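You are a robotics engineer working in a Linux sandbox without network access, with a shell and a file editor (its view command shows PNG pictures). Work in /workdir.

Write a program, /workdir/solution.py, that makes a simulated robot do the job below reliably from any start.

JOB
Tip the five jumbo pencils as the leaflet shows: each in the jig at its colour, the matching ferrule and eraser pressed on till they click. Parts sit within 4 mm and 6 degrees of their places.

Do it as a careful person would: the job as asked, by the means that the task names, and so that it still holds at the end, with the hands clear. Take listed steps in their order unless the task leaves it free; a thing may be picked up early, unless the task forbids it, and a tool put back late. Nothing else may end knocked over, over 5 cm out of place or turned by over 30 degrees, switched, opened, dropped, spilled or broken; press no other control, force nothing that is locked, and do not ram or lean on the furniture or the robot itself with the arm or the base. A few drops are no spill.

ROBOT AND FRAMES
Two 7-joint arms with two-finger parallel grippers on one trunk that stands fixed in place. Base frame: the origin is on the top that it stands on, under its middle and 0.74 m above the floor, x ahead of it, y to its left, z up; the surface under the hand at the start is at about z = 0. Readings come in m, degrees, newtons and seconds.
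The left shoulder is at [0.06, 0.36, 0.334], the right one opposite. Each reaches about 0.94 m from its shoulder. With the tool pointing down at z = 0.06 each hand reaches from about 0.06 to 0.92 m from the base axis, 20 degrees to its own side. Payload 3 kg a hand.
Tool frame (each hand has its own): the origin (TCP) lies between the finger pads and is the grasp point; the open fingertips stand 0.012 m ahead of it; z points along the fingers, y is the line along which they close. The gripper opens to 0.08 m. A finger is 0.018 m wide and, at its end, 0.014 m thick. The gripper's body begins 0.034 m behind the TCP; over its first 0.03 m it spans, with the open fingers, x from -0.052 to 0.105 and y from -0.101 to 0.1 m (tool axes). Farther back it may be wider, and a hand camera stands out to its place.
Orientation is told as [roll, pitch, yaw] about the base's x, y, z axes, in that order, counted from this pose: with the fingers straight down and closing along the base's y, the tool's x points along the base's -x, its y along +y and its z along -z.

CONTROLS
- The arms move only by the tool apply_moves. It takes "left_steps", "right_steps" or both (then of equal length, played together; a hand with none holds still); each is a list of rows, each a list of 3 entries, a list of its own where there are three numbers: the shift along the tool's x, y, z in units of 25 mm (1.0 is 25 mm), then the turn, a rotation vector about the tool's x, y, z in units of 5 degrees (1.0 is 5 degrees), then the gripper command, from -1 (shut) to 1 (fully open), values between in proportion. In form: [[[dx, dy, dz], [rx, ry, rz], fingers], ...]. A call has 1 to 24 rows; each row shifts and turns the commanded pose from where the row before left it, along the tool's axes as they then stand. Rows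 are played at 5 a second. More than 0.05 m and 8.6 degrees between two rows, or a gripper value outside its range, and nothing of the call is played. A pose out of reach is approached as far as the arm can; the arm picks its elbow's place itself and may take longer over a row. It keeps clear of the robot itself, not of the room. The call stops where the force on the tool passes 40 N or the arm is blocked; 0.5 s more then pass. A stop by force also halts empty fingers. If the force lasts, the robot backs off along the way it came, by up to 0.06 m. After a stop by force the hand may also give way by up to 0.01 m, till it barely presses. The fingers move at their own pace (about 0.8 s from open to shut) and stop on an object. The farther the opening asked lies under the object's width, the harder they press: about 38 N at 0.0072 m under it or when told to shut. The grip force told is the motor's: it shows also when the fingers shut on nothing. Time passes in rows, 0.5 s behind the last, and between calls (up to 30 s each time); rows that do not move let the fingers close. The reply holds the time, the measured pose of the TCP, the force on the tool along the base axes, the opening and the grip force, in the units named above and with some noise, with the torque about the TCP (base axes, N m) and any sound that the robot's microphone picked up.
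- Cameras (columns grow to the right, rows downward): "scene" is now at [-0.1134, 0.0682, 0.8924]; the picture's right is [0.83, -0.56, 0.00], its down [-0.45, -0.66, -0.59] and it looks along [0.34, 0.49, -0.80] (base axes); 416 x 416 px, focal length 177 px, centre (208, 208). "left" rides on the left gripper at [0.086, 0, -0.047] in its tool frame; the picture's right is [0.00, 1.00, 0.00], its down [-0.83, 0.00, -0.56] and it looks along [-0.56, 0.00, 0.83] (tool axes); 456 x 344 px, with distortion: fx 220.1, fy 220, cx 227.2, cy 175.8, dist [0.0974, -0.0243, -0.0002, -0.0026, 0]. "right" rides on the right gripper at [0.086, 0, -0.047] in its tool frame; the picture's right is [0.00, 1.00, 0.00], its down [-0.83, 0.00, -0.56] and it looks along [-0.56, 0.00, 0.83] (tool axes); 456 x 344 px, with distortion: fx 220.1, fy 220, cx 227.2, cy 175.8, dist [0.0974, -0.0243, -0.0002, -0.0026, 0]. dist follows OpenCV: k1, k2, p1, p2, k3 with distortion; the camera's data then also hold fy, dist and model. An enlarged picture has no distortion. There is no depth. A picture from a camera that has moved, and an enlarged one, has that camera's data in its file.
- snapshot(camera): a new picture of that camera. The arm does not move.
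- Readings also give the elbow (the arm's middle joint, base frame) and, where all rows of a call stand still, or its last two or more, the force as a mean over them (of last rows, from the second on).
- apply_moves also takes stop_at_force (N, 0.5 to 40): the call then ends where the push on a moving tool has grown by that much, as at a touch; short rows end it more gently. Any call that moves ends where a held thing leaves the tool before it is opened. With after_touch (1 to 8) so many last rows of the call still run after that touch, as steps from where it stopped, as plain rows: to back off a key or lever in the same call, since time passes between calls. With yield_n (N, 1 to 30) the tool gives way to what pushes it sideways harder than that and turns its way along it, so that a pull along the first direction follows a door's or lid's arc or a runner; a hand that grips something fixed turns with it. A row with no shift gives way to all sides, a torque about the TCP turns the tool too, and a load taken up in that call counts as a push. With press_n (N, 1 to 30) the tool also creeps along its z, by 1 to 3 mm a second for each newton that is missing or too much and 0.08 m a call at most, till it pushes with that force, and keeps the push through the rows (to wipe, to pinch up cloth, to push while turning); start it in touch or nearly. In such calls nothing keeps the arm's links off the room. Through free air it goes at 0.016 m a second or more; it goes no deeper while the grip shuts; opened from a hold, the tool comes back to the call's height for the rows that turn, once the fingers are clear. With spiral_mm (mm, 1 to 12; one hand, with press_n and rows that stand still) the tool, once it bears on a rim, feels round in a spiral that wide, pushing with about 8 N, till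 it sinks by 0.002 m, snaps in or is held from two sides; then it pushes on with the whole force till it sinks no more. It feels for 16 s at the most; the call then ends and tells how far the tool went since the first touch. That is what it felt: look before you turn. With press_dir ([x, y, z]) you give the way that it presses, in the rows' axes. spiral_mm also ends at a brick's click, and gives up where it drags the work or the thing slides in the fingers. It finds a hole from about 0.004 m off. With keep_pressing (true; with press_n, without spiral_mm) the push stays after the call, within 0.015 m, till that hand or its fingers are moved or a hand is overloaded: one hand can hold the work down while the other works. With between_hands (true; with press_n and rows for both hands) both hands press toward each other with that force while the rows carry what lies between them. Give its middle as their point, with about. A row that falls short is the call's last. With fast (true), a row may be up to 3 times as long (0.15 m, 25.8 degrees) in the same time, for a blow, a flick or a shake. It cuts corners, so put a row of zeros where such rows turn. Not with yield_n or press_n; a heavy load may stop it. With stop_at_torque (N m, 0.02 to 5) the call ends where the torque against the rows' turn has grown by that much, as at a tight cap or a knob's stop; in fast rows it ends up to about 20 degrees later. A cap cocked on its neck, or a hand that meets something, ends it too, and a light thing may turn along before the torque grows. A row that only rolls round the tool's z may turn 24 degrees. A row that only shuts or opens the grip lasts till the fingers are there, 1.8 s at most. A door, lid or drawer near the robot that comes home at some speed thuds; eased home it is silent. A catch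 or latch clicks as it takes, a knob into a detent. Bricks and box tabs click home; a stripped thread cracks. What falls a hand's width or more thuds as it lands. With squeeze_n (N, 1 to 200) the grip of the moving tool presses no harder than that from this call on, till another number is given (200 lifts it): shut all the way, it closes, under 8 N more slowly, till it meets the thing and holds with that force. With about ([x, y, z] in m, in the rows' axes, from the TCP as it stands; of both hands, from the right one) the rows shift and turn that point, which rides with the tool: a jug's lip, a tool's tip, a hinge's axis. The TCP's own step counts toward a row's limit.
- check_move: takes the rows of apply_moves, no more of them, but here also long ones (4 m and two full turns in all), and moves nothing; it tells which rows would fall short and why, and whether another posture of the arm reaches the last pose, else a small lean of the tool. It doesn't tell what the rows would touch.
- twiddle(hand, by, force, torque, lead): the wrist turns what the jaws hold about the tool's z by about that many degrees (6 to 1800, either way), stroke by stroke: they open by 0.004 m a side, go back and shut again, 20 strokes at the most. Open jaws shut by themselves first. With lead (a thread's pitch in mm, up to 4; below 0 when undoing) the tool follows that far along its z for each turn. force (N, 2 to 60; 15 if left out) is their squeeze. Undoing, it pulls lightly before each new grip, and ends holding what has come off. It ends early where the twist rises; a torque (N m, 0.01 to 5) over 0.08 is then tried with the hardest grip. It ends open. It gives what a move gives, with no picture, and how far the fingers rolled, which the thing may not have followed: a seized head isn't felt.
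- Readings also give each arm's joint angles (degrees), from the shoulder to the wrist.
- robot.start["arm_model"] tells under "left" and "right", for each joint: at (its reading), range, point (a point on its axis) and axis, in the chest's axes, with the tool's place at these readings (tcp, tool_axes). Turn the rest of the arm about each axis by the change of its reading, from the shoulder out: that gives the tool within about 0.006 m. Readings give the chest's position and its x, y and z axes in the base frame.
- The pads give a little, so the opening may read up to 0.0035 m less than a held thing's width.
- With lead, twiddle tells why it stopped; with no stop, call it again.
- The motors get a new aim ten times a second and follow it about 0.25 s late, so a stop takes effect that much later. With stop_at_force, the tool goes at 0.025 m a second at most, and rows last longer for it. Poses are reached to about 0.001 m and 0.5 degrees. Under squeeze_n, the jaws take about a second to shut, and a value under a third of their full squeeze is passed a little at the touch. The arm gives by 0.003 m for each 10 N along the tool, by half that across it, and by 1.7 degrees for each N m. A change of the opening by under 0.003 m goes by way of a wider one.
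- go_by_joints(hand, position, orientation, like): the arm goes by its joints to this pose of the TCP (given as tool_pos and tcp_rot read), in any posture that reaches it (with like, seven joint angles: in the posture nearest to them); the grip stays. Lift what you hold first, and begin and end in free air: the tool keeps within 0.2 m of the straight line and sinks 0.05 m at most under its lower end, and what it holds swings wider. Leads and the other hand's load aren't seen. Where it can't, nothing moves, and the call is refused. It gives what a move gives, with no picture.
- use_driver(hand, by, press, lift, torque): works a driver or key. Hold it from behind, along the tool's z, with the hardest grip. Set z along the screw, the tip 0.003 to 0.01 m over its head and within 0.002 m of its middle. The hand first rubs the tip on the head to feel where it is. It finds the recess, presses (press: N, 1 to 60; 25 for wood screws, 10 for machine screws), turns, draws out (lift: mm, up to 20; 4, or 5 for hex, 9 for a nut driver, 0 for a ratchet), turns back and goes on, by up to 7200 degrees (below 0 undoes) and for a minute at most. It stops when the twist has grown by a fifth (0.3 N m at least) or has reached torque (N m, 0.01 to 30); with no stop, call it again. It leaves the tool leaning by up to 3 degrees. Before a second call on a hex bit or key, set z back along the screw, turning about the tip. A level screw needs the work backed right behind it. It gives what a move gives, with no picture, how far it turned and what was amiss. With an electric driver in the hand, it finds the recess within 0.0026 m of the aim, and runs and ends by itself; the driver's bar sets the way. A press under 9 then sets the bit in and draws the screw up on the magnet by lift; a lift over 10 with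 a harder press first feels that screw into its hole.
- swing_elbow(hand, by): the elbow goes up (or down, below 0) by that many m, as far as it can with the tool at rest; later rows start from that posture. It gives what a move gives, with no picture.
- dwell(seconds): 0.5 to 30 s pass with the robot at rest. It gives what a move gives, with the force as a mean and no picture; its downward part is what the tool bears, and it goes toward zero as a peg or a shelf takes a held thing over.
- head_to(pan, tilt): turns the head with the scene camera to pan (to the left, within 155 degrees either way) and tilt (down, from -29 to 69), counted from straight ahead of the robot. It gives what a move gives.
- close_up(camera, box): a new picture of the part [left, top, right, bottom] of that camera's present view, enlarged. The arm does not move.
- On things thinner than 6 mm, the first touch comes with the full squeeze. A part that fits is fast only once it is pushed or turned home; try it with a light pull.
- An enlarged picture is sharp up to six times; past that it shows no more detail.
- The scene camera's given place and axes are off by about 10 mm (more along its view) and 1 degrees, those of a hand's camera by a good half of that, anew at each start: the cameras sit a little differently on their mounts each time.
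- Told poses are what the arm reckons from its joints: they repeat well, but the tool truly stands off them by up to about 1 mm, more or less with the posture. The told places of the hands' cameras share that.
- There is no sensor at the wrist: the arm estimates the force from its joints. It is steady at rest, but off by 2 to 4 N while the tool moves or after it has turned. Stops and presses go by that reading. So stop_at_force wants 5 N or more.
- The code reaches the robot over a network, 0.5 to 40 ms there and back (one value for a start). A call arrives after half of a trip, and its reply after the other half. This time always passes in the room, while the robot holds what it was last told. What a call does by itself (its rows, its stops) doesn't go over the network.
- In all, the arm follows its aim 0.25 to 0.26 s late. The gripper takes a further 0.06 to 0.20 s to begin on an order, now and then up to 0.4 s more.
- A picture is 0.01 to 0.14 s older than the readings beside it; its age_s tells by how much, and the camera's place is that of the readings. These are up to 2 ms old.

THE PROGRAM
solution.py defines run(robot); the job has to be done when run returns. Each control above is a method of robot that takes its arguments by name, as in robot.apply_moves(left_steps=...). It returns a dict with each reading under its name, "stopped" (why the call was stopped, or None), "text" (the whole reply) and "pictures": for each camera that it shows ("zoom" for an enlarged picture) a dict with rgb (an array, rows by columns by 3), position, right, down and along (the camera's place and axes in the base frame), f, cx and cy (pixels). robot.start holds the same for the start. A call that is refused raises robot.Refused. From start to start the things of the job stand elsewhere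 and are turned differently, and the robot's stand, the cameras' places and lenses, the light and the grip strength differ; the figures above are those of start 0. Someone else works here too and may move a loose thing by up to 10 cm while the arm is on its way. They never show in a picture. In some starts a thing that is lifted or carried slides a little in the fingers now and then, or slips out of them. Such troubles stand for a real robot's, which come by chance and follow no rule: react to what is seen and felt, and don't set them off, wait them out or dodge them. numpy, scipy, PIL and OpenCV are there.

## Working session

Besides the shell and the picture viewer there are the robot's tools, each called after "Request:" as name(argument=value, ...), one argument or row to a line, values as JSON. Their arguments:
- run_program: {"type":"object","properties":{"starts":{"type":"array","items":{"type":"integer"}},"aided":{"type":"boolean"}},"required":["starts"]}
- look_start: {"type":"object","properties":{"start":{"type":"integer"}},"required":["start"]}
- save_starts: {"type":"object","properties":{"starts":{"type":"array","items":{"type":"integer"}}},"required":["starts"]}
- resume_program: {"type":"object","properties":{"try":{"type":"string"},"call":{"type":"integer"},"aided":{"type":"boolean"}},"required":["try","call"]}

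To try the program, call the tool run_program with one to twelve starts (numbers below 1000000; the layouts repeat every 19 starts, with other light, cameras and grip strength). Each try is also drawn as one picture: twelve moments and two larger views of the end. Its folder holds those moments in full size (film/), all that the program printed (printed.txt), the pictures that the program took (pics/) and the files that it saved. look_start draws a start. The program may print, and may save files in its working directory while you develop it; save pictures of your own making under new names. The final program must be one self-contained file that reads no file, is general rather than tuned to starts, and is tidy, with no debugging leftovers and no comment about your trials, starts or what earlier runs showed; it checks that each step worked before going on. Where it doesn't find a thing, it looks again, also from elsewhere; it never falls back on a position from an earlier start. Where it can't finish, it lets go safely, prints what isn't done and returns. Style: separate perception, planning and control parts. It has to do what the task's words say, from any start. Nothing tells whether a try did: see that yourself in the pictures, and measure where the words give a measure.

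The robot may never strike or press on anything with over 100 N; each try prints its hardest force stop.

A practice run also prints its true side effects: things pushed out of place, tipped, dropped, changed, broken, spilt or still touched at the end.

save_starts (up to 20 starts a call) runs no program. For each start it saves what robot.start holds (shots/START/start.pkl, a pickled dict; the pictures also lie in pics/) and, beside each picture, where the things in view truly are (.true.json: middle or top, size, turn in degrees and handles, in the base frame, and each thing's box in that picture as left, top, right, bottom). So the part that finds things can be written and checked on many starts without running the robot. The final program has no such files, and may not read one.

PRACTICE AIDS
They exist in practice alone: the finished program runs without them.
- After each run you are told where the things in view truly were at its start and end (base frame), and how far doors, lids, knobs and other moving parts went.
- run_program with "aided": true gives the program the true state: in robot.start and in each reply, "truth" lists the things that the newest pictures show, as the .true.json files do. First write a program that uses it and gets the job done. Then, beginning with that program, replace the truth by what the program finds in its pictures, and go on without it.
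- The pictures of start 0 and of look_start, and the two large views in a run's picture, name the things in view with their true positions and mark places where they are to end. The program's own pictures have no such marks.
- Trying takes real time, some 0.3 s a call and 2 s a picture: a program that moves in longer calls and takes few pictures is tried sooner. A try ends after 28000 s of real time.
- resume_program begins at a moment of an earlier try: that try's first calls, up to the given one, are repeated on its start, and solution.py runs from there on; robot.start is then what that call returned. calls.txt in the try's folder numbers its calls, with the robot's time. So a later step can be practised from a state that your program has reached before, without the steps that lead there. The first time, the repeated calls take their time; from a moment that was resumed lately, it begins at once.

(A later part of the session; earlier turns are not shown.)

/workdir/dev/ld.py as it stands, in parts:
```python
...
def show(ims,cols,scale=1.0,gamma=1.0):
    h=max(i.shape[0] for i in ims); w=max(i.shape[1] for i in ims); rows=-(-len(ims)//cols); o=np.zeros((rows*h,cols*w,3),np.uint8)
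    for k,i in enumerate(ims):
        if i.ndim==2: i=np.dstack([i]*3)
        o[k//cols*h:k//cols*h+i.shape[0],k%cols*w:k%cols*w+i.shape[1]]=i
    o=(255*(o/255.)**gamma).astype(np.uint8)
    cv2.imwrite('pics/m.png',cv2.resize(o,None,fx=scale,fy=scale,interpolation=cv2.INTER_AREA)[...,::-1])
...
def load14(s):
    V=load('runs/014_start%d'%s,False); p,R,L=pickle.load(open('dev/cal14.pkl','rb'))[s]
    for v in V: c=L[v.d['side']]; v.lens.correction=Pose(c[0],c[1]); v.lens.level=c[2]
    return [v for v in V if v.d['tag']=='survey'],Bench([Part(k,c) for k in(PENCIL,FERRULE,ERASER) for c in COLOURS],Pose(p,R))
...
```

```bash
cd /workdir && cat src/2_views.py src/3_rods.py
```

```text
# ======================================================================================
# Perception: pictures, and what can be told from them
# ======================================================================================

# First and last hue, and least saturation.
TINTS = {"red": (335, 14, 0.42), "wood": (14, 42, 0.3), "yellow": (24, 68, 0.45),
         "green": (85, 175, 0.26), "blue": (195, 248, 0.28), "purple": (252, 325, 0.27)}


@dataclass
class Lens:
    """What has been learnt of a hand camera."""
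    gains: np.ndarray = None               # undo its colour cast
    correction: Pose = Pose(np.zeros(3))   # how it sits on its mount
    level: float = 0.0                     # how much higher it is than its arm reckons


@dataclass(eq=False)
class View:
    """An undistorted picture of a hand camera."""
    rgb: np.ndarray
    f: float
    centre: np.ndarray
    told: Pose
    lens: Lens
    opening: float

    @property
    def pose(self):
        return (self.told @ self.lens.correction).shifted(UP * self.lens.level)

    @property
    def tool(self):
        return (self.told @ CAMERA_MOUNT.inverse()).shifted(UP * self.lens.level)

    @property
    def size(self):
        return self.rgb.shape[1::-1]

    def depth(self, points):
        return self.pose.inverse().apply(points)[..., 2]

    def project(self, points):
        local = self.pose.inverse().apply(points)
        return self.centre + self.f * local[..., :2] / np.maximum(local[..., 2:], 1e-3)

    def shows(self, points):
        pixels = self.project(points)
        return ((pixels > 1) & (pixels < np.subtract(self.size, 2))).all(-1)

    def sees(self, points):
        """Which points are in the picture and not behind a finger."""
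        column, row = self.project(points).round().clip(0, np.subtract(self.size, 1)).astype(int).T
        return self.shows(points) & self.unhidden[row, column]

    def on_level(self, pixels, height):
        """Where the rays through these pixels meet a level plane."""
        slopes = (np.asarray(pixels) - self.centre) / self.f
        rays = np.insert(slopes, 2, 1, axis=-1) @ self.pose.R.T
        return self.pose.p + rays * (height - self.pose.p[2]) / rays[..., 2:]

    def sample(self, image, grid):
        """An image of this view, read off at a two-dimensional grid of points."""
        pixels = np.float32(self.project(grid))
        return cv2.remap(np.float32(image), pixels, None, cv2.INTER_LINEAR,
                         borderMode=cv2.BORDER_REPLICATE)

    @cached_property
    def smooth(self):
        return cv2.GaussianBlur(np.float32(self.rgb * self.lens.gains / 255), (0, 0), 0.7)

    @cached_property
    def brightness(self):
        return np.log(self.smooth.max(2) + 0.05)

    @cached_property
    def masks(self):
        """For each tint, the pixels that have it."""
        hue, saturation, value = cv2.split(cv2.cvtColor(self.smooth, cv2.COLOR_RGB2HSV))
        masks = {}
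        for name, (first, last, least) in TINTS.items():
            mask = ((hue - first) % 360 < (last - first) % 360) & (saturation > least) \
                & (saturation * value > 0.06 * least)
            mask = cv2.medianBlur(np.uint8(mask), 3)
            masks[name] = cv2.morphologyEx(mask, cv2.MORPH_CLOSE, np.ones((5, 5))).astype(bool)
        return masks

    @cached_property
    def vivid(self):
        return np.any(list(self.masks.values()), axis=0)

    @cached_property
    def unhidden(self):
        """The pixels that the hand's own fingers do not cover."""
        free = np.ones(self.rgb.shape[:2], np.uint8)
        for side in (-1, 1):
            pixels = self.project(self.tool.apply(finger_points(self.opening) * (1, side, 1)))
            hull = cv2.convexHull(pixels.astype(np.int32))
            cv2.fillConvexPoly(free, hull, 0)
            cv2.polylines(free, [hull], True, 0, 1 + int(0.4 * self.opening * self.f))
        return free.astype(bool)


def grey_balance(rgb):
    """Gains that turn the bench, which fills most of a wide picture, to neutral grey."""
    pixels = cv2.blur(rgb.astype(np.float32), (5, 5)).reshape(-1, 3) + 1
    return np.median(pixels[:, 1:2] / pixels, axis=0)


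def stitch(wide, tiles, scale):
    """One large view from a wide picture and enlarged tiles of it, each with its own exposure."""
    rgb = cv2.resize(wide.rgb, None, fx=scale, fy=scale)
    whole = replace(wide, rgb=rgb, f=wide.f * scale, centre=(wide.centre + 0.5) * scale - 0.5)
    rough = rgb.copy()
    for tile in tiles:
        corners = np.float32([(0, 0), (1, 0), (1, 1), (0, 1)]) * np.float32(tile.size)
        placed = np.float32(whole.project(tile.on_level(corners, 0)))
        onto = cv2.getPerspectiveTransform(corners, placed)
        sharp = cv2.warpPerspective(tile.rgb, onto, whole.size)
        inside = cv2.warpPerspective(np.ones(tile.rgb.shape[:2]), onto, whole.size) > 0.999
        gain = np.median((rough[inside] + 1.0) / (sharp[inside] + 1.0))
        rgb[inside] = np.clip(sharp[inside] * gain + 0.5, 0, 255)
    return whole


def contours(mask):
    found, _ = cv2.findContours(mask.astype(np.uint8), cv2.RETR_EXTERNAL, cv2.CHAIN_APPROX_NONE)
    return [outline[:, 0] for outline in found]


# --- The jig, which also serves to calibrate the cameras

def label_spots(view):
    """(colour, pixel) of each patch that has the size of a label on the jig's top."""
    for colour in COLOURS:
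        for outline in contours(view.masks[colour]):
            if len(outline) < 40:
                continue
            edge = view.on_level(outline, JIG_SIZE[2])
            flat = np.float32(edge[:, :2] * 1000)
            sides, moments = np.sort(cv2.minAreaRect(flat)[1]), cv2.moments(flat)
            if view.shows(edge).all() and np.abs(sides / 1000 - LABEL_SIZE).max() < 0.003 \
                    and moments["m00"] > 0.85 * sides.prod():
                middle = np.array([moments["m10"], moments["m01"]]) / moments["m00"] / 1000
                yield colour, view.project(np.r_[middle, JIG_SIZE[2]])


def labels_of(view, spots, jig, tolerance):
    """The spots that lie where a jig at this pose has its labels."""
    return [(colour, pixel) for colour, pixel in spots if np.linalg.norm(
        view.on_level(pixel, JIG_SIZE[2]) - jig.apply(jig_point(colour, LABEL_OFFSET))) < tolerance]


def find_jig(views):
    """The jig's rough pose, from the view that shows most of its row of labels; or None."""
    best, most = None, 3
    for view in views:
        spots = list(label_spots(view))
        for (first, a), (second, b) in itertools.combinations(spots, 2):
            if first == second:
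                continue
            a, b = view.on_level([a, b], JIG_SIZE[2])
            axes = np.column_stack([np.cross(unit(a - b), UP), unit(a - b), UP])
            jig = Pose(a - axes @ jig_point(first, LABEL_OFFSET), axes)
            count = len(labels_of(view, spots, jig, 0.004))
            if count > most:
                best, most = jig, count
    return best


def pad_corner(view, side):
    """The outer corner of a dark finger pad: its place on the tool and its pixel."""
    corner = np.array(PAD_CORNER) + Y * view.opening / 2
    steps = np.linspace(-0.005, 0.005, 101)
    grid = (corner + steps[:, None, None] * UP + steps[None, :, None] * Y) * (1, side, 1)
    patch = cv2.GaussianBlur(view.sample(view.smooth.max(2), view.tool.apply(grid)), (0, 0), 1.5)
    row = np.gradient(patch[:, :30].mean(1)).argmax()
    column = np.gradient(patch[:20].mean(0))[:80].argmax()
    return corner * (1, side, 1), view.project(view.tool.apply(grid[row, column]))


def calibrate(lens, jig_views, finger_views, rough_jig):
    """Correct a lens till its views agree on the jig's labels and on the hand's own fingers.

    Gives the jig's pose.
    """
    labels = [(view, jig_point(colour, LABEL_OFFSET), pixel) for view in jig_views
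              for colour, pixel in labels_of(view, label_spots(view), rough_jig, 0.04)]
    if len({view for view, _, _ in labels}) < 4:
        raise Mishap("the jig's labels were seen too seldom to calibrate a camera")

    def adopt(values):
        lens.correction = Pose(values[:3], Rotation.from_rotvec(values[3:6]).as_matrix())
        lens.level = values[6]
        return rough_jig @ Pose(np.r_[values[7:9], 0], turn(UP, np.degrees(values[9])))

    def miss(view, point, pixel):
        return (view.project(point) - pixel) * view.depth(point) / view.f

    def errors(values, corners):
        jig = adopt(values)
        misses = [miss(view, jig.apply(point), pixel) for view, point, pixel in labels] \
            + [3 * miss(view, view.tool.apply(point), pixel) for view, point, pixel in corners]
        return np.r_[np.ravel(misses) / 0.0003, values[:3] / 0.015, values[6] / 0.001]

    rough = least_squares(errors, np.zeros(10), x_scale=0.01, loss="soft_l1", args=([],))
    corners = [(view, *pad_corner(view, side)) for view in finger_views for side in (-1, 1)]
    fine = least_squares(errors, rough.x, x_scale=0.01, loss="soft_l1", args=(corners,))
    if np.median(np.abs(fine.fun)) > 2:
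        raise Mishap("the views of the jig do not agree")
    return adopt(fine.x)


# --- The parts, found by laying their outlines over the pictures

@dataclass(frozen=True)
class Leeway:
    """How far a part may be from a guess: shifted, turned about its x, and tipped about its y."""
    across: float
    up: float
    swing: float
    tip: float


STANDING = Leeway(0.01, 0.001, 0.1, 0.1)
LYING = Leeway(0.01, 0.002, 40, 3)


@dataclass
class Sighting:
    kind: Kind
    pose: Pose
    match: float   # the share of its outline that the pictures bear out

    @property
    def middle(self):
        return self.pose.apply(UP * self.kind.length / 2)


def outline_points(view, profile, pose, span):
    """Points along a rod's outline in a view (in the rod's frame), and the outline's normals."""
    around = turn(UP, np.arange(0, 360, 10)) @ X
    rims = np.vstack([around * radius + UP * height for height, radius in profile])
    pixels = view.project(pose.apply(rims))
    hull = cv2.convexHull(np.float32(pixels), returnPoints=False)[:, 0]
    hull = np.r_[hull, hull[0]]
    sides = np.diff(pixels[hull], axis=0)
    way = np.r_[0, np.cumsum(np.linalg.norm(sides, axis=1))]
    marks = np.arange(0.1, way[-1], 0.001 * view.f / view.depth(pose.apply(rims)).mean())
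    points = np.column_stack([np.interp(marks, way, values) for values in rims[hull].T])
    along = sides[np.searchsorted(way, marks) - 1]
    wanted = (span[0] <= points[:, 2]) & (points[:, 2] <= span[1]) & view.sees(pose.apply(points))
    return points[wanted], unit(along[wanted, ::-1] * (1, -1))


def edge_offsets(view, colour, points, normals, reach):
    """How far beyond each outline point its colour ends; NaN if that is not within reach."""
    steps = np.arange(-reach, reach, 0.0001)
    per_metre = normals * (view.f / view.depth(points))[:, None]
    probes = np.float32(view.project(points)[:, None] + steps[:, None] * per_metre[:, None])
    inside = cv2.remap(view.masks[colour].view(np.uint8), probes, None, cv2.INTER_NEAREST)
    last = np.cumsum(inside - 0.2, axis=1).argmax(1)
    shades = np.sqrt(cv2.remap(view.smooth, probes, None, cv2.INTER_CUBIC).clip(0) + 0.05)
    change = np.linalg.norm(np.gradient(cv2.blur(shades, (3, 1)), axis=1), axis=2)
    sharpest = (change * np.exp(-((steps - steps[last, None] - 0.0003) / 0.0015) ** 4)).argmax(1)
    return np.where((last > 0) & (last < len(steps) - 1), steps[sharpest], np.nan)


def find_edges(views, kind, colour, pose, span, reach):
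    """Per view and colour: the outline's points, their normals and the offsets of the edge."""
    for view, (tint, profile) in itertools.product(views, kind.patches):
        if view.depth(pose.apply(np.outer((0, kind.length), UP))).min() > 0.02:
            points, normals = outline_points(view, profile, pose, span)
            if len(points):
                offsets = edge_offsets(view, tint or colour, pose.apply(points), normals, reach)
                yield view, points, normals, offsets


def fit_rod(views, kind, colour, guess, leeway, span=(-1, 1), reach=0.006):
    """Move a part's outline from a guess onto the pictures; span limits the length that counts."""
    pivot = UP * np.clip(span, 0, kind.length).mean()
    scale = np.array([leeway.across, leeway.across, leeway.up, leeway.swing, leeway.tip])

    def pose_at(values):
        change = values * scale
        axes = guess.R @ Rotation.from_rotvec([*change[3:], 0], degrees=True).as_matrix()
        return Pose(guess.apply(pivot) + change[:3] - axes @ pivot, axes)

    def extents(values, edges):
        pose = pose_at(values)
        return np.concatenate([(view.project(pose.apply(points)) * normals).sum(1)
                               * view.depth(guess.apply(points)) / view.f
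                               for view, points, normals, _ in edges])

    def errors(values, edges, seen):
        misses = np.nan_to_num(extents(values, edges) - seen) / 0.001
        return np.r_[misses / (1 + (2 * misses) ** 2) ** 0.3, values]

    best = np.zeros(5)
    for share in (1, 0.7, 0.4):
        edges = list(find_edges(views, kind, colour, pose_at(best), span, max(reach * share, 0.003)))
        if not edges:
            return Sighting(kind, guess, 0.0)
        seen = extents(best, edges) + np.concatenate([offsets for *_, offsets in edges])
        best = least_squares(errors, best, args=(edges, seen), max_nfev=8).x
    misses = np.nan_to_num(extents(best, edges) - seen, nan=1.0)
    return Sighting(kind, pose_at(best), np.exp(-(misses / 0.0012) ** 2).mean())


def identify(views, colour, spot, ground, kinds=(FERRULE, ERASER)):
    """The best reading of a small patch of colour as each of these kinds, standing or lying."""
    foot = np.r_[spot[:2], ground]
    standing = replace(STANDING, up=0.004) if ground else STANDING
    for kind in kinds:
        tries = [fit_rod(views, kind, colour, Pose(foot), standing)]
        for axis in turn(UP, [0, 45, 90, 135]) @ X:
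            guess = Pose(foot + UP * kind.radius - axis * kind.length / 2, axes_along(axis))
            tries.append(fit_rod(views, kind, colour, guess, LYING))
        yield max(tries, key=lambda sighting: sighting.match)
```

```bash
cd /workdir && cat src/4_bench.py src/5_motion.py
```

```text
# --- The whole bench, from a row of views from above

class TopView:
    """Maps of the bench: what the views agree on at a given height."""

    CELL = 0.002

    def __init__(self, views):
        self.views = views
        across = [view.pose.p[1] for view in views]
        self._corner = np.array([-0.08, min(across) - 0.3])
        self._shape = (420, int((max(across) - min(across) + 0.55) / self.CELL))

    def point(self, cells, height=0.0):
        return np.insert(self._corner + np.multiply(cells, self.CELL), 2, height, axis=-1)

    def _layer(self, view, image, height):
        pixels = np.float32([(0, 0), (1, 0), (1, 1), (0, 1)]) * np.float32(view.size)
        cells = (view.on_level(pixels, height)[:, :2] - self._corner) / self.CELL
        onto = cv2.getPerspectiveTransform(pixels, np.float32(cells[:, ::-1]))
        return cv2.warpPerspective(cv2.blur(np.float32(image), (3, 3)), onto, self._shape[::-1])

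    def votes(self, mask_of, height):
        """The share of the views that have each cell within their mask."""
        votes = sum(self._layer(v, mask_of(v) & v.unhidden, height) for v in self.views)
        return votes / np.maximum(sum(self._layer(v, v.unhidden, height) for v in self.views), 1.3)

    def edges(self, image_of, height):
        """Which way an image rises across its edges, in x and in y, and where it was seen at all."""
        total, count = 0.0, 0.0
        for view in self.views:
            seen = cv2.erode(self._layer(view, view.unhidden, height), np.ones((7, 7))) > 0.99
            layer = cv2.GaussianBlur(self._layer(view, image_of(view), height), (0, 0), 1.2)
            slope = np.array(np.gradient(layer))
            total, count = total + seen * slope / (np.hypot(*slope) + 0.04), count + seen
        return np.float32([*total / np.maximum(count, 1), count > 0])

    def peaks(self, score, least, apart):
        """The cells where a score is highest, best first."""
        score = score.copy()
        while score.max() > least:
            cell = np.unravel_index(score.argmax(), score.shape)
            cv2.circle(score, (int(cell[1]), int(cell[0])), int(apart / self.CELL), 0, -1)
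            yield cell

    def outlines(self, edges, corners, yaws, least):
        """Poses at which a chain of corners (anticlockwise round the bright side) lies on edges."""
        reach = int(np.linalg.norm(corners, axis=1).max() / self.CELL) + 2
        best, best_yaw = np.zeros((2, *self._shape), np.float32)
        for yaw in yaws:
            chain = np.array(corners) @ turn(UP, yaw)[:2, :2].T / self.CELL + reach
            kernel = np.zeros((2 * reach + 1, 2 * reach + 1, 3), np.float32)
            for a, b in zip(chain, chain[1:]):
                rows, columns = np.linspace(a, b, int(np.linalg.norm(b - a))).round().astype(int).T
                np.add.at(kernel, (rows, columns), np.r_[unit(b - a)[::-1] * (-1, 1), -0.2])
            kernel /= np.linalg.norm(kernel, axis=2).sum()
            score = sum(cv2.filter2D(edges[i], -1, kernel[..., i], borderType=cv2.BORDER_CONSTANT)
                        for i in range(3))
            best_yaw[score > best], best = yaw, np.maximum(score, best)
        return [Pose(self.point(cell), turn(UP, best_yaw[cell]))
                for cell in self.peaks(best, least, 0.35)]

    def cover(self, solids, margin):
        """The cells over which any of these solids stands."""
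        covered = np.zeros(self._shape, np.uint8)
        signs = np.array(list(itertools.product((-1, 1), repeat=3)))
        for solid in solids:
            corners = solid.pose.apply(signs * np.add(solid.half, solid.radius + margin))
            cells = (corners[:, :2] - self._corner)[:, ::-1] / self.CELL
            cv2.fillConvexPoly(covered, cv2.convexHull(cells.round().astype(np.int32)), 1)
        return covered.astype(bool)


def brightness(view):
    return view.brightness


def find_leaflets(top):
    """The tent cards, by the long straight edge on which their front stands."""
    depth, width, _ = LEAFLET_SIZE
    fronts = top.outlines(top.edges(brightness, 0.0), [(0, width / 2), (0, -width / 2)],
                          np.arange(-40, 40.1, 1.0), 0.15)
    return [solid for front in fronts for solid in leaflet_solids(front @ Pose(X * depth / 2))]


def find_trays(top):
    """The wooden pencil block and the pale tip board."""
    trays = []
    for size, image_of in ((BLOCK_SIZE, lambda view: view.masks["wood"]), (BOARD_SIZE, brightness)):
        corners = np.array([(1, 1), (-1, 1), (-1, -1), (1, -1), (1, 1)]) * size[:2] / 2
        found = top.outlines(top.edges(image_of, size[2]), corners, np.arange(0, 180, 2), 0.1)
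        trays += [Solid.slab(foot, size, 0.0015) for foot in found[:1]]
    return trays


def low_votes(top, colour):
    """Where the colour is on the bench or on one of the low things on it."""
    return np.max([top.votes(lambda view: view.masks[colour], height)
                   for height in (0.008, 0.018, 0.03, 0.042)], axis=0)


def standing_out(votes):
    """Keeps the patches that are no larger than a part."""
    return cv2.blur(votes, (5, 5)) - 1.5 * cv2.blur(votes, (21, 21))


def find_pencil(top, colour, taken):
    """The best sighting of a pencil, standing or lying; or None."""
    votes = np.mean([top.votes(lambda view: view.masks[colour], height)
                     for height in np.linspace(0.045, 0.125, 6)], axis=0)
    tries = [fit_rod(top.views, PENCIL, colour, Pose(top.point(cell, BLOCK_FLOOR)),
                     Leeway(0.01, 0.002, 0.5, 0.5), span=(0.09, 1))
             for cell in itertools.islice(top.peaks(standing_out(votes * ~taken), 0.2, 0.02), 4)]
    for patch in contours(low_votes(top, colour) * ~taken > 0.55):
        if 0.07 < max(cv2.minAreaRect(patch)[1]) * top.CELL < 0.17:
            line = cv2.fitLine(np.float32(patch[:, ::-1]), cv2.DIST_L2, 0, 0.01, 0.01)[:, 0]
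            for axis in np.outer((1, -1), np.r_[line[:2], 0]):
                guess = Pose(top.point(line[2:], 0.012) - axis * 0.065, axes_along(axis))
                tries.append(fit_rod(top.views, PENCIL, colour, guess, Leeway(0.02, 0.02, 10, 15),
                                     reach=0.012))
    return max(tries, key=lambda sighting: sighting.match, default=None)


def find_tips(top, colour, kinds, bench, taken):
    """Sightings of the loose ferrule and eraser of a colour, no two at the same spot."""
    score = standing_out(low_votes(top, colour) * ~taken)
    spots = [top.point(cell) for cell in itertools.islice(top.peaks(score, 0.25, 0.012), 5)]
    tries = [sighting for spot in spots
             for sighting in identify(top.views, colour, spot, bench.ground(spot))]
    chosen = []
    for sighting in sorted(tries, key=lambda s: -s.match):
        if not any(sighting.kind is other.kind
                   or np.linalg.norm(sighting.middle - other.middle) < 0.009 for other in chosen):
            chosen.append(sighting)
    return [sighting for sighting in chosen if sighting.kind in kinds]


def find_clutter(top, taken):
    """Boxes round the coloured things that do not belong to the job."""
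    heights = np.arange(0.01, 0.14, 0.01)
    layers = [top.votes(lambda view: view.vivid, height) for height in heights]
    ground = cv2.morphologyEx(np.uint8((layers[0] > 0.7) & ~taken), cv2.MORPH_OPEN, np.ones((5, 5)))
    boxes = []
    for patch in contours(ground):
        (column, row), sides, angle = cv2.minAreaRect(patch)
        inside = cv2.fillPoly(np.zeros_like(ground), [patch], 1).astype(bool)
        height = max([0.03] + [h for h, layer in zip(heights, layers) if layer[inside].max() > 0.9])
        size = (sides[1] * top.CELL, sides[0] * top.CELL, height + 0.012)
        boxes.append(Solid.slab(Pose(top.point((row, column)), turn(UP, -angle)), size, 0.003))
    return boxes


def read_bench(views, bench):
    """Bring all that is known of the bench up to date with these views."""
    top = TopView(views)
    bench.leaflets = find_leaflets(top) or bench.leaflets
    bench.trays = find_trays(top)
    taken = top.cover(bench.leaflets, -0.008)
    loose = [part for part in bench.parts if not part.fitted]
    for part in loose:
        part.pose = None
        if part.kind is PENCIL:
            part.take(find_pencil(top, part.colour, taken))
    pencils = [p.solid() for p in bench.parts if p.kind is PENCIL and p.pose is not None]
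    labels = Solid(bench.jig @ Pose(jig_point("green", LABEL_OFFSET)), (0.006, JIG_SIZE[1] / 2, 0))
    taken |= top.cover(pencils + [labels], 0.001)
    for colour in COLOURS:
        kinds = [part.kind for part in loose if part.colour == colour and part.kind is not PENCIL]
        for sighting in find_tips(top, colour, kinds, bench, taken) if kinds else []:
            bench.part(sighting.kind, colour).take(sighting)
    bench.clutter = []
    bench.clutter = find_clutter(top, top.cover(bench.solids(), 0.006))


# ======================================================================================
# Planning: where the arms may go, and how a part is gripped
# ======================================================================================

TRAVEL_HEIGHT = 0.19    # what the hand and its load clear on their way, if they can
TRAVEL_MARGIN = 0.012
PARKED = np.array([-40.0, -45.0, 0.0, 140.0, 0.0, 85.0, 0.0])


class Obstacles:
    """Solids, stacked for quick distance queries."""

    def __init__(self, solids):
        self._middle = np.array([s.pose.p for s in solids])[:, None]
        self._axes = np.array([s.pose.R for s in solids])
        self._half = np.array([s.half for s in solids], float)[:, None]
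        self._radius = np.array([s.radius for s in solids])[:, None]

    def _distances(self, points, which=slice(None)):
        local = (points - self._middle[which]) @ self._axes[which]
        return rounded_box_distance(local, self._half[which], self._radius[which])

    def gaps(self, points, margins=0.0):
        """The least gap between the points and each solid that is anywhere near them."""
        centre = points.mean(0, keepdims=True)
        spread = np.max(np.linalg.norm(points - centre, axis=1) + margins)
        near = self._distances(centre)[:, 0] < spread + 0.1
        return (self._distances(points, near) - margins).min(1)


class Room:
    """The free space of one arm, with its fingers at some opening and perhaps a load."""

    def __init__(self, model, solids, other_arm, opening, load=None):
        self.model = model
        self._obstacles = Obstacles(solids)
        self._other_arm = other_arm
        self._points, self._margins = hand_points(round(opening, 3))
        if load is not None:
            heights = np.linspace(0.007, load.kind.length - 0.007, 14)
            self._points = np.vstack([self._points, load.grip.apply(np.outer(heights, UP))])
            self._margins = np.r_[self._margins, np.full(len(heights), 0.007)]

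    def lowest(self, tool):
        return (tool.apply(self._points)[:, 2] - self._margins).min()

    def hand_gaps(self, tool):
        return self._obstacles.gaps(tool.apply(self._points), self._margins)

    def hand_gap(self, tool):
        return self.hand_gaps(tool).min(initial=self.lowest(tool))

    def arm_is_clear(self, joints):
        centres, radii = self.model.balls(joints)
        hand = self.model.tool(joints).apply(self._points[::2]), self._margins[::2]
        trunk, wrist = self.model.TRUNK, self.model.WRIST
        limb = centres[trunk.stop:], radii[trunk.stop:]
        return (self._obstacles.gaps(*limb).min(initial=(limb[0][:, 2] - limb[1]).min()) > 0.012
                and _ball_gap(hand, (centres[:wrist.start], radii[:wrist.start])) > 0.015
                and _ball_gap((centres[wrist], radii[wrist]), (centres[trunk], radii[trunk])) > 0.02
                and min(_ball_gap(hand, self._other_arm), _ball_gap(limb, self._other_arm)) > 0.02)

    def posture(self, tool, near=None):
        """A clear posture for a tool pose: an easy one, or one that follows on from `near`."""
        options = self.model.postures(tool, margin=7.0)
        cost = self.strain(options)
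        if near is not None:
            change = joint_distance(options, near)
            options, cost = options[change < 35], (cost + change / 10)[change < 35]
        return next(filter(self.arm_is_clear, options[np.argsort(cost)[:24:2]]), None)

    def strain(self, joints):
        """How awkward a posture is: twisted, or close to the joints' limits."""
        cramped = np.maximum(0, 1 - self.model.slack(joints) / 25) ** 2
        return 3 * cramped.sum(-1) + (joints[..., 2] / 70) ** 2 + (joints[..., 4] / 90) ** 2

    def can_glide(self, joints, goal, margin):
        """Whether the tool can go straight to a pose from this posture."""
        start = self.model.tool(joints).p
        for spot in np.linspace(start, goal.p, 2 + int(np.linalg.norm(goal.p - start) / 0.012))[1:]:
            tool = Pose(spot, goal.R)
            joints = self.posture(tool, near=joints) if self.hand_gap(tool) > margin else None
            if joints is None:
                return False
        return True

    def route(self, start, goal):
        """Postures that lead from start to goal on straight lines in joint space."""
        margin = min(TRAVEL_MARGIN, self.hand_gap(self.model.tool(start)) - 0.001)
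        for stops in self._detours(start, goal):
            legs = list(zip([start] + stops, stops + [goal]))
            if all(self._is_free(stop, margin) for stop in stops) \
                    and all(self._leg_is_free(a, b, margin) for a, b in legs):
                return [stop for a, b in legs
                        for stop in np.linspace(a, b, 2 + int(joint_distance(a, b) / 45))[1:]]
        raise Mishap("no free way for the arm")

    def _detours(self, start, goal):
        yield []
        for rise in (0.06, 0.12, 0.2):
            raised = [self.posture(self.model.tool(q).shifted(UP * rise)) for q in (start, goal)]
            raised = [q for q in raised if q is not None]
            yield from ([q] for q in raised)
            yield raised
        chance = np.random.default_rng(0)
        low, high = (self.model.limits + (10, -10)).T
        for spread in np.linspace(8, 45, 400):
            for around in ([(start + goal) / 2], [start, goal]):
                yield [np.clip(q + chance.normal(0, spread, 7), low, high) for q in around]

    def _is_free(self, joints, margin):
        tool = self.model.tool(joints)
        return tool.R[2, 2] < 0.1 and self.hand_gap(tool) > margin and self.arm_is_clear(joints)

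    def _leg_is_free(self, start, goal, margin):
        samples = np.linspace(start, goal, 3 + int(joint_distance(start, goal) / 1.5))[1:-1]
        coarse_first = itertools.chain(*(samples[first::4] for first in (3, 1, 2, 0)))
        return all(self._is_free(joints, margin) for joints in coarse_first)


def _ball_gap(some, others):
    between = np.linalg.norm(some[0][:, None] - others[0], axis=2)
    return (between - some[1][:, None] - others[1]).min()


def joint_distance(a, b):
    """The largest change of a joint, counting less for those that move the hand less."""
    return (np.abs(a - b) * (1, 1, 1, 1, 0.6, 0.6, 0.4)).max(-1)


def viewpoint(target, yaw, pitch, distance):
    """The tool pose from which the hand camera looks straight at a point."""
    axes = tool_axes(yaw, pitch)
    return Pose(target - axes @ CAMERA_MOUNT.apply(UP * distance), axes)


def station(ahead, across):
    """The tool pose from which the hand camera looks down on the bench from high up."""
    return viewpoint(np.array([ahead, across, 0]), 0, 34, 0.43)


def calibration_postures(room, target, count=9):
    """Postures from which the camera sees a point in ways that differ as much as possible."""
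    tools = [viewpoint(target, yaw, pitch, distance) for distance in (0.27, 0.35, 0.43)
             for yaw in range(-180, 180, 30) for pitch in (0, 20, 40, 55)]
    options = [(tool, room.posture(tool)) for tool in tools if room.hand_gap(tool) > 0.02]
    options = [(tool, q) for tool, q in options if q is not None and room.strain(q) < 1.5]
    chosen = options[:1]
    while len(chosen) < min(count, len(options)):
        chosen.append(max(options, key=lambda option: min(
            np.linalg.norm(option[0].R - tool.R) for tool, _ in chosen)))
    return sorted((q for _, q in chosen), key=lambda q: q[-1])
```

```bash
cd /workdir && cat src/7_control.py src/8_job.py dev/wrap.py dev/ld.py dev/t4.py
```

```text
# ======================================================================================
# Control: one arm with its gripper and its camera
# ======================================================================================

class Arm:
    ROW_SHIFT = 0.025
    ROW_TURN = 5.0
    ROWS_PER_CALL = 24

    def __init__(self, robot, side, readings):
        self.side = side
        self.model = ArmModel(readings["arm_model"][side], readings["chest position"])
        self.lens = Lens()
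        self.load = None
        self._robot = robot
        self._readings = readings   # shared by both arms
        self._camera = readings["pictures"][side]
        self._fingers = 1.0

    def _reading(self, name):
        return np.array(self._readings[f"{self.side}_{name}"], float)

    @property
    def tool(self):
        turned = Rotation.from_euler("xyz", self._reading("tcp_rot"), degrees=True)
        return Pose(self._reading("tool_pos"), turned.as_matrix() @ TOOL_DOWN)

    @property
    def joints(self):
        return self._reading("joint angles")

    @property
    def opening(self):
        return float(self._reading("opening"))

    def _command(self, control, **arguments):
        try:
            reply = control(**arguments)
        except self._robot.Refused as refusal:
            raise Mishap(f"the {self.side} arm refused: {refusal}") from refusal
        self._readings.update(reply)
        return reply

    def _row(self, shift=(0, 0, 0), twist=(0, 0, 0)):
        return [np.divide(shift, self.ROW_SHIFT).tolist(), np.divide(twist, self.ROW_TURN).tolist(),
                self._fingers]

    def _rows_to(self, goal, step):
        start = self.tool
        shift = goal.p - start.p
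        twist = Rotation.from_matrix(start.R.T @ goal.R).as_rotvec()
        count = 1 + int(max(np.linalg.norm(shift) / step,
                            np.degrees(np.linalg.norm(twist)) / self.ROW_TURN))
        count = min(count, self.ROWS_PER_CALL - 1)
        axes = start.R @ Rotation.from_rotvec(np.outer(np.arange(count) / count, twist)).as_matrix()
        return [self._row(shift @ now / count, np.degrees(twist) / count) for now in axes]

    def _play(self, rows, **options):
        return self._command(self._robot.apply_moves, **{f"{self.side}_steps": rows}, **options)

    def follow(self, postures):
        """Go by the joints through these postures."""
        for joints in postures:
            tool = self.model.tool(joints)
            angles = Rotation.from_matrix(tool.R @ TOOL_DOWN).as_euler("xyz", degrees=True)
            reply = self._command(self._robot.go_by_joints, hand=self.side, like=joints.tolist(),
                                  position=tool.p.tolist(), orientation=angles.tolist())
            if reply["stopped"]:
                raise Mishap(f"the {self.side} arm stopped: {reply['stopped']}")
        self._play([self._row()])

    def can_reach(self, goal):
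        reply = self._robot.check_move(**{f"{self.side}_steps": self._rows_to(goal, 0.02)})
        return "fall short" not in reply["text"]

    def glide(self, goal, step=0.02, **options):
        """Go straight to a pose."""
        reply = self._play(self._rows_to(goal, step) + [self._row()], **options)
        if reply["stopped"]:
            raise Mishap(f"the {self.side} arm stopped: {reply['stopped']}")
        if np.linalg.norm(self.tool.p - goal.p) > 0.006:
            raise Mishap(f"the {self.side} arm fell short")

    def settle(self, goal):
        """Work off the small error that a move leaves."""
        for _ in range(4):
            if np.abs(self.tool.p - goal.p).max() < 0.0005:
                return
            self.glide(goal)

    def lower(self, depth):
        """Go down slowly until something is touched, by that depth at most."""
        self._play(self._rows_to(self.tool.shifted(-UP * depth), 0.0015), stop_at_force=7)

    def press(self, force, **options):
        """Press straight down; tells whether a click was heard."""
        down = (-UP @ self.tool.R).tolist()
        reply = self._play([self._row()] * 12, press_n=force, press_dir=down, **options)
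        return any(sound in str(reply.get("heard")) for sound in ("snap", "click"))

    def set_fingers(self, opening):
        self._fingers = float(2 * opening / FULL_OPENING - 1)
        self._play([self._row()] * 4)

    def picture(self, box=(0, 0, 1, 1)):
        """An enlarged picture; the box is given in fractions of the camera's view."""
        height, width = self._camera["rgb"].shape[:2]
        box = np.multiply(box, (width, height, width, height)).tolist()
        shot = self._robot.close_up(camera=self.side, box=box)["pictures"]["zoom"]
        axes = Rotation.from_matrix(np.column_stack([shot["right"], shot["down"], shot["along"]]))
        return View(np.asarray(shot["rgb"], np.uint8), shot["f"],
                    np.array([shot["cx"], shot["cy"]]) - 0.5,
                    Pose(np.array(shot["position"]), axes.as_matrix()), self.lens, self.opening)

    def picture_of(self, points, border):
        """An enlarged picture of these points and a border around them."""
        local = (self.tool @ CAMERA_MOUNT @ self.lens.correction).inverse().apply(points)
        scale = self._camera["f"] / np.maximum(local[:, 2:], 0.03)
        pixels = local[:, :2] * scale + (self._camera["cx"], self._camera["cy"])
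        low, high = (pixels - border * scale).min(0), (pixels + border * scale).max(0)
        size = np.array(self._camera["rgb"].shape[1::-1])
        half = np.clip(((high - low) / size).max(), 1 / 6, 1) / 2
        middle = np.clip((low + high) / 2 / size, half, 1 - half)
        return self.picture(np.r_[middle - half, middle + half].clip(0, 1))

    def panorama(self):
        """The camera's whole view, three times as sharp as a single picture."""
        wide = self.picture()
        if self.lens.gains is None:
            self.lens.gains = grey_balance(wide.rgb)
        edges = ((0, 0.35), (0.32, 0.68), (0.65, 1))
        tiles = [self.picture((left, top, right, bottom))
                 for left, right in edges for top, bottom in edges]
        return stitch(wide, tiles, 3)


# ======================================================================================
# The job
# ======================================================================================

class Job:
    def __init__(self, robot):
        readings = dict(robot.start)
        self.arms = [Arm(robot, side, readings) for side in ("left", "right")]
        parts = [Part(kind, colour) for kind in (PENCIL, FERRULE, ERASER) for colour in COLOURS]
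        self.bench = Bench(parts)

    def other(self, arm):
        return next(a for a in self.arms if a is not arm)

    def room(self, arm, extra=()):
        other = self.other(arm)
        return Room(arm.model, self.bench.solids() + list(extra), other.model.balls(other.joints), arm.opening, arm.load)

    def go(self, arm, joints, extra=()):
        other = self.other(arm)
        if joint_distance(other.joints, PARKED) > 15:
            other.follow(self.room(other, extra).route(other.joints, PARKED))
        arm.follow(self.room(arm, extra).route(arm.joints, joints))


def run(robot):
    job = Job(robot)
    for arm in job.arms:
        arm.glide(arm.tool.shifted(UP * (0.40 - arm.tool.p[2])))
        out = (arm.tool.p - arm.model.shoulder) * (1, 1, 0)
        az = np.clip(np.degrees(np.arctan2(out[1], out[0])), -30, 30)
        arm.glide(Pose(arm.model.shoulder + turn(UP, az) @ (0.37, 0, 0.07), arm.tool.R))
    cover = [Solid.slab(Pose(X), (3, 3, 0.28))]
    def pano(x, y):
        arm = job.arms[int(y < -0.05)]
        q = Room(arm.model, job.bench.solids() + cover, job.other(arm).model.balls(PARKED), 0.08).posture(station(x, y))
        job.go(arm, q, cover)
        return arm.panorama()
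    for y in (0.2, -0.15, 0.5):
        v = pano(0.3, y); dump(v, 'first')
        jig = job.bench.jig = find_jig([v])
        if jig: break
    say('jig', jig.p)
    views = []
    for dy in (0.34, 0.17, 0, -0.17, -0.34, -0.48):
        views.append(pano(jig.p[0], max(jig.p[1] + dy, -0.6)))
        dump(views[-1], 'survey')
    cover = [Solid.slab(Pose(X), (3, 3, 0.16)), Solid.slab(Pose(X * (jig.p[0] + 0.6)), (1, 3, 0.27))]
    labels = jig.apply([jig_point(c, LABEL_OFFSET) for c in COLOURS])
    for arm in job.arms[::-1]:
        other = job.other(arm); vs = [v for v in views if v.lens is arm.lens]
        job.go(arm, PARKED, cover)
        if arm.lens.gains is None: arm.lens.gains = grey_balance(arm.picture().rgb)
        for side in (-1, 1):
            dump(arm.picture_of(arm.tool.apply([[0.009, side * 0.046, 0.012]]), 0.025), 'finger')
        for q in calibration_postures(Room(arm.model, job.bench.solids() + cover, other.model.balls(PARKED), 0.08), labels[2]):
            job.go(arm, q, cover)
            vs.append(arm.picture_of(labels, 0.04)); dump(vs[-1], 'cal')


# ---- development wrapper (not part of the final program) ----
import pickle, time, traceback, sys
_LOG = open('o.txt', 'w'); _DUMP = []; _TRUTH = {}; _STATE = {}; _LAST = {}
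def say(*a):
    print(*[np.round(x, 4).tolist() if isinstance(x, (np.ndarray, float)) else x for x in a], file=_LOG, flush=True)
def dump(v, tag, **more):
    _DUMP.append(dict(png=cv2.imencode('.png', v.rgb)[1], f=v.f, centre=v.centre, told=(v.told.p, v.told.R), opening=v.opening,
                      side=_LAST.get('camera'), gains=v.lens.gains, corr=(v.lens.correction.p, v.lens.correction.R), tag=tag, call=_LAST.get('n'),
                      truth=_LAST.get('truth'), st=dict(_STATE), **more))
class _Proxy:
    def __init__(s, r): s._r = r; s.start = r.start; s.Refused = r.Refused; _LAST['n'] = 0
    def __getattr__(s, name):
        fn = getattr(s._r, name)
        def call(**kw):
            _LAST['n'] += 1
            try: rep = fn(**kw)
            except s._r.Refused as e:
                say('   #%d' % _LAST['n'], name, 'REFUSED', e, kw if name != 'apply_moves' else ''); raise
            if name == 'close_up':
                tr = rep.get('truth'); _LAST['camera'] = kw['camera']
                _LAST['truth'] = tr['things'] if isinstance(tr, dict) else tr
            elif name == 'check_move':
                if 'every row' not in rep['text']: say('   check', rep['text'][:300])
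            else:
                _STATE.update({k: v for k, v in rep.items() if k not in ('pictures', 'truth', 'text')})
                h = kw.get('hand') or ('left' if 'left_steps' in kw else 'right')
                extra = [l for l in rep['text'].split('\n') if l.split(':')[0] not in s.start and 'joints allow' not in l and 'mean force' not in l]
                opts = {k: v for k, v in kw.items() if k in ('stop_at_force', 'press_n', 'spiral_mm')}
                if 'like' in kw: opts = dict(dq=round(float(np.abs(np.subtract(kw['like'], rep[h + '_joint angles'])).max()), 1))
                say('   #%d' % _LAST['n'], name[:2], h[0], rep['time'], rep[h + '_tool_pos'], rep[h + '_tcp_rot'], 'q', [round(x) for x in rep[h + '_joint angles']], 'F', rep[h + '_force'], rep[h + '_opening'], opts or '', rep['stopped'] or '', extra or '')
            return rep
        return call
_real_run = run
def run(robot):
    t0 = time.time()
    try: _real_run(_Proxy(robot))
    except Exception:
        say(traceback.format_exc()); print('CRASH', traceback.format_exc()[-300:])
    finally:
        say('END real', round(time.time() - t0), 'cpu', round(time.process_time()), 'sim', _STATE.get('time'))
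        pickle.dump(_DUMP, open('views.pkl', 'wb'))
import glob,pickle,sys,time
for _f in sorted(glob.glob('src/*.py')): exec(compile(open(_f).read(),_f,'exec'))
LAY=pickle.load(open('dev/layouts.pkl','rb'))
def load(path,corr=True):
    D=pickle.load(open(path+'/views.pkl','rb')); L={'left':Lens(),'right':Lens()}; out=[]
    for d in D:
        l=L[d['side']]; l.gains=d['gains']
        if corr: l.correction=Pose(*d['corr'])
        v=View(cv2.imdecode(d['png'],1),d['f'],d['centre'],Pose(*d['told']),l,d['opening']); v.d=d; out.append(v)
    return out
def show(ims,cols,scale=1.0,gamma=1.0):
    h=max(i.shape[0] for i in ims); w=max(i.shape[1] for i in ims); rows=-(-len(ims)//cols); o=np.zeros((rows*h,cols*w,3),np.uint8)
    for k,i in enumerate(ims):
        if i.ndim==2: i=np.dstack([i]*3)
        o[k//cols*h:k//cols*h+i.shape[0],k%cols*w:k%cols*w+i.shape[1]]=i
    o=(255*(o/255.)**gamma).astype(np.uint8)
    cv2.imwrite('pics/m.png',cv2.resize(o,None,fx=scale,fy=scale,interpolation=cv2.INTER_AREA)[...,::-1])
PAL=dict(red=(255,0,0),wood=(160,110,60),yellow=(255,255,0),green=(0,255,0),blue=(0,90,255),purple=(220,0,255))
def paint(v):
    o=v.rgb//3
    for c,m in v.masks.items(): o[m]=PAL[c]
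    return o
def loadcal(path):
    V=load(path,False); rough=find_jig([v for v in V if v.d['tag']=='survey'])
    for side in('right','left'):
        vs=[v for v in V if v.d['side']==side and v.d['tag'] in('survey','cal')]; j=calibrate(vs[0].lens,vs,[v for v in V if v.d['side']==side and v.d['tag'] in('survey','first','fingers')],rough)
    return V,j
def load14(s):
    V=load('runs/014_start%d'%s,False); p,R,L=pickle.load(open('dev/cal14.pkl','rb'))[s]
    for v in V: c=L[v.d['side']]; v.lens.correction=Pose(c[0],c[1]); v.lens.level=c[2]
    return [v for v in V if v.d['tag']=='survey'],Bench([Part(k,c) for k in(PENCIL,FERRULE,ERASER) for c in COLOURS],Pose(p,R))
TN={'pencil':'jumbo pencil','ferrule':'ferrule','eraser':'eraser plug'}
def draw_bench(V,b):
    top=TopView(V); w=[top._layer(v,v.unhidden,0.01) for v in V]
    im=(sum(top._layer(v,v.rgb,0.01)*x[...,None] for v,x in zip(V,w))/np.maximum(sum(w),1)[...,None]).astype(np.uint8)
    for S,col in((b.leaflets,(255,0,0)),(b.trays+b.jig_solids(),(0,255,0)),(b.clutter,(0,255,255)),([p.solid() for p in b.parts if p.pose is not None],(255,255,255))):
        for s in S:
            cs=contours(top.cover([s],0)); cv2.polylines(im,cs,True,col)
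            if S is b.clutter: cv2.putText(im,'%d'%(s.top*1000),tuple(cs[0][0].tolist()),0,0.35,col)
    return im[30:380]
def score(b,T):
    out=[]
    for p in b.parts:
        if p.pose is None: out.append(str(p)+' MISSING'); continue
        t=min([t for t in T if t['name']==TN[p.kind.name]],key=lambda t:np.linalg.norm(t['centre']-p.middle))
        out.append('%s%s %.1f/%d%s'%(p.colour[0],p.kind.name[0],np.linalg.norm(t['centre']-p.middle)*1000,getattr(p,'match',0)*100,('' if p.upright else 'L')+('!' if p.upright==(t['tilt']>45) else '')))
    return ' '.join(out)
def draw_fit(v,kind,colour,pose,span=(-1,1),size=300,pad=0.012):
    P=pose.apply(np.outer(np.clip(span,0,kind.length),UP)); px=v.project(P); c=px.mean(0); h=np.abs(px-c).max()+pad*v.f/v.depth(P).min(); k=size/2/h
    M=np.array([[k,0,size/2-k*c[0]],[0,k,size/2-k*c[1]]]); im=cv2.warpAffine(np.clip(v.rgb*v.lens.gains,0,255).astype(np.uint8),M,(size,size))
    for _,pts,n,off in find_edges([v],kind,colour,pose,span,0.003):
        W=pose.apply(pts); a=v.project(W); e=a+n*(off*v.f/v.depth(W))[:,None]
        for p,q in zip(a,e):
            cv2.circle(im,tuple((M@np.r_[p,1]).round().astype(int).tolist()),0,(255,255,255))
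            if np.isfinite(q[0]): cv2.circle(im,tuple((M@np.r_[q,1]).round().astype(int).tolist()),1,(0,255,255))
    return im
exec(open('dev/ld.py').read())
ims=[]
for s in map(int,sys.argv[1:]):
    V,b=load14(s); t=time.time(); read_bench(V,b); print(s,round(time.time()-t),score(b,LAY[s%19]),flush=True); ims.append(draw_bench(V,b))
show(ims,3,0.7,0.8)
```

```bash
cd /workdir && ls runs | tail -20; ls runs/014_start19; cat > dev/t5.py <<'E'
exec(open('dev/ld.py').read())
V,b=load14(int(sys.argv[1]))
show([v.rgb for v in V],3,0.45,0.8)
E
rm -f pics/m.png; python dev/t5.py 23
```

```text
007_start17
007_start18
008_start1
009_start1
010_start13
011_start1
012_start0
012_start1
013_start19
013_start20
014_start19
014_start20
014_start21
014_start22
014_start23
014_start24
014_start26
014_start27
014_start32
014_start34
calls.txt
film
film.png
o.txt
pics
printed.txt
solution.py
views.pkl
```

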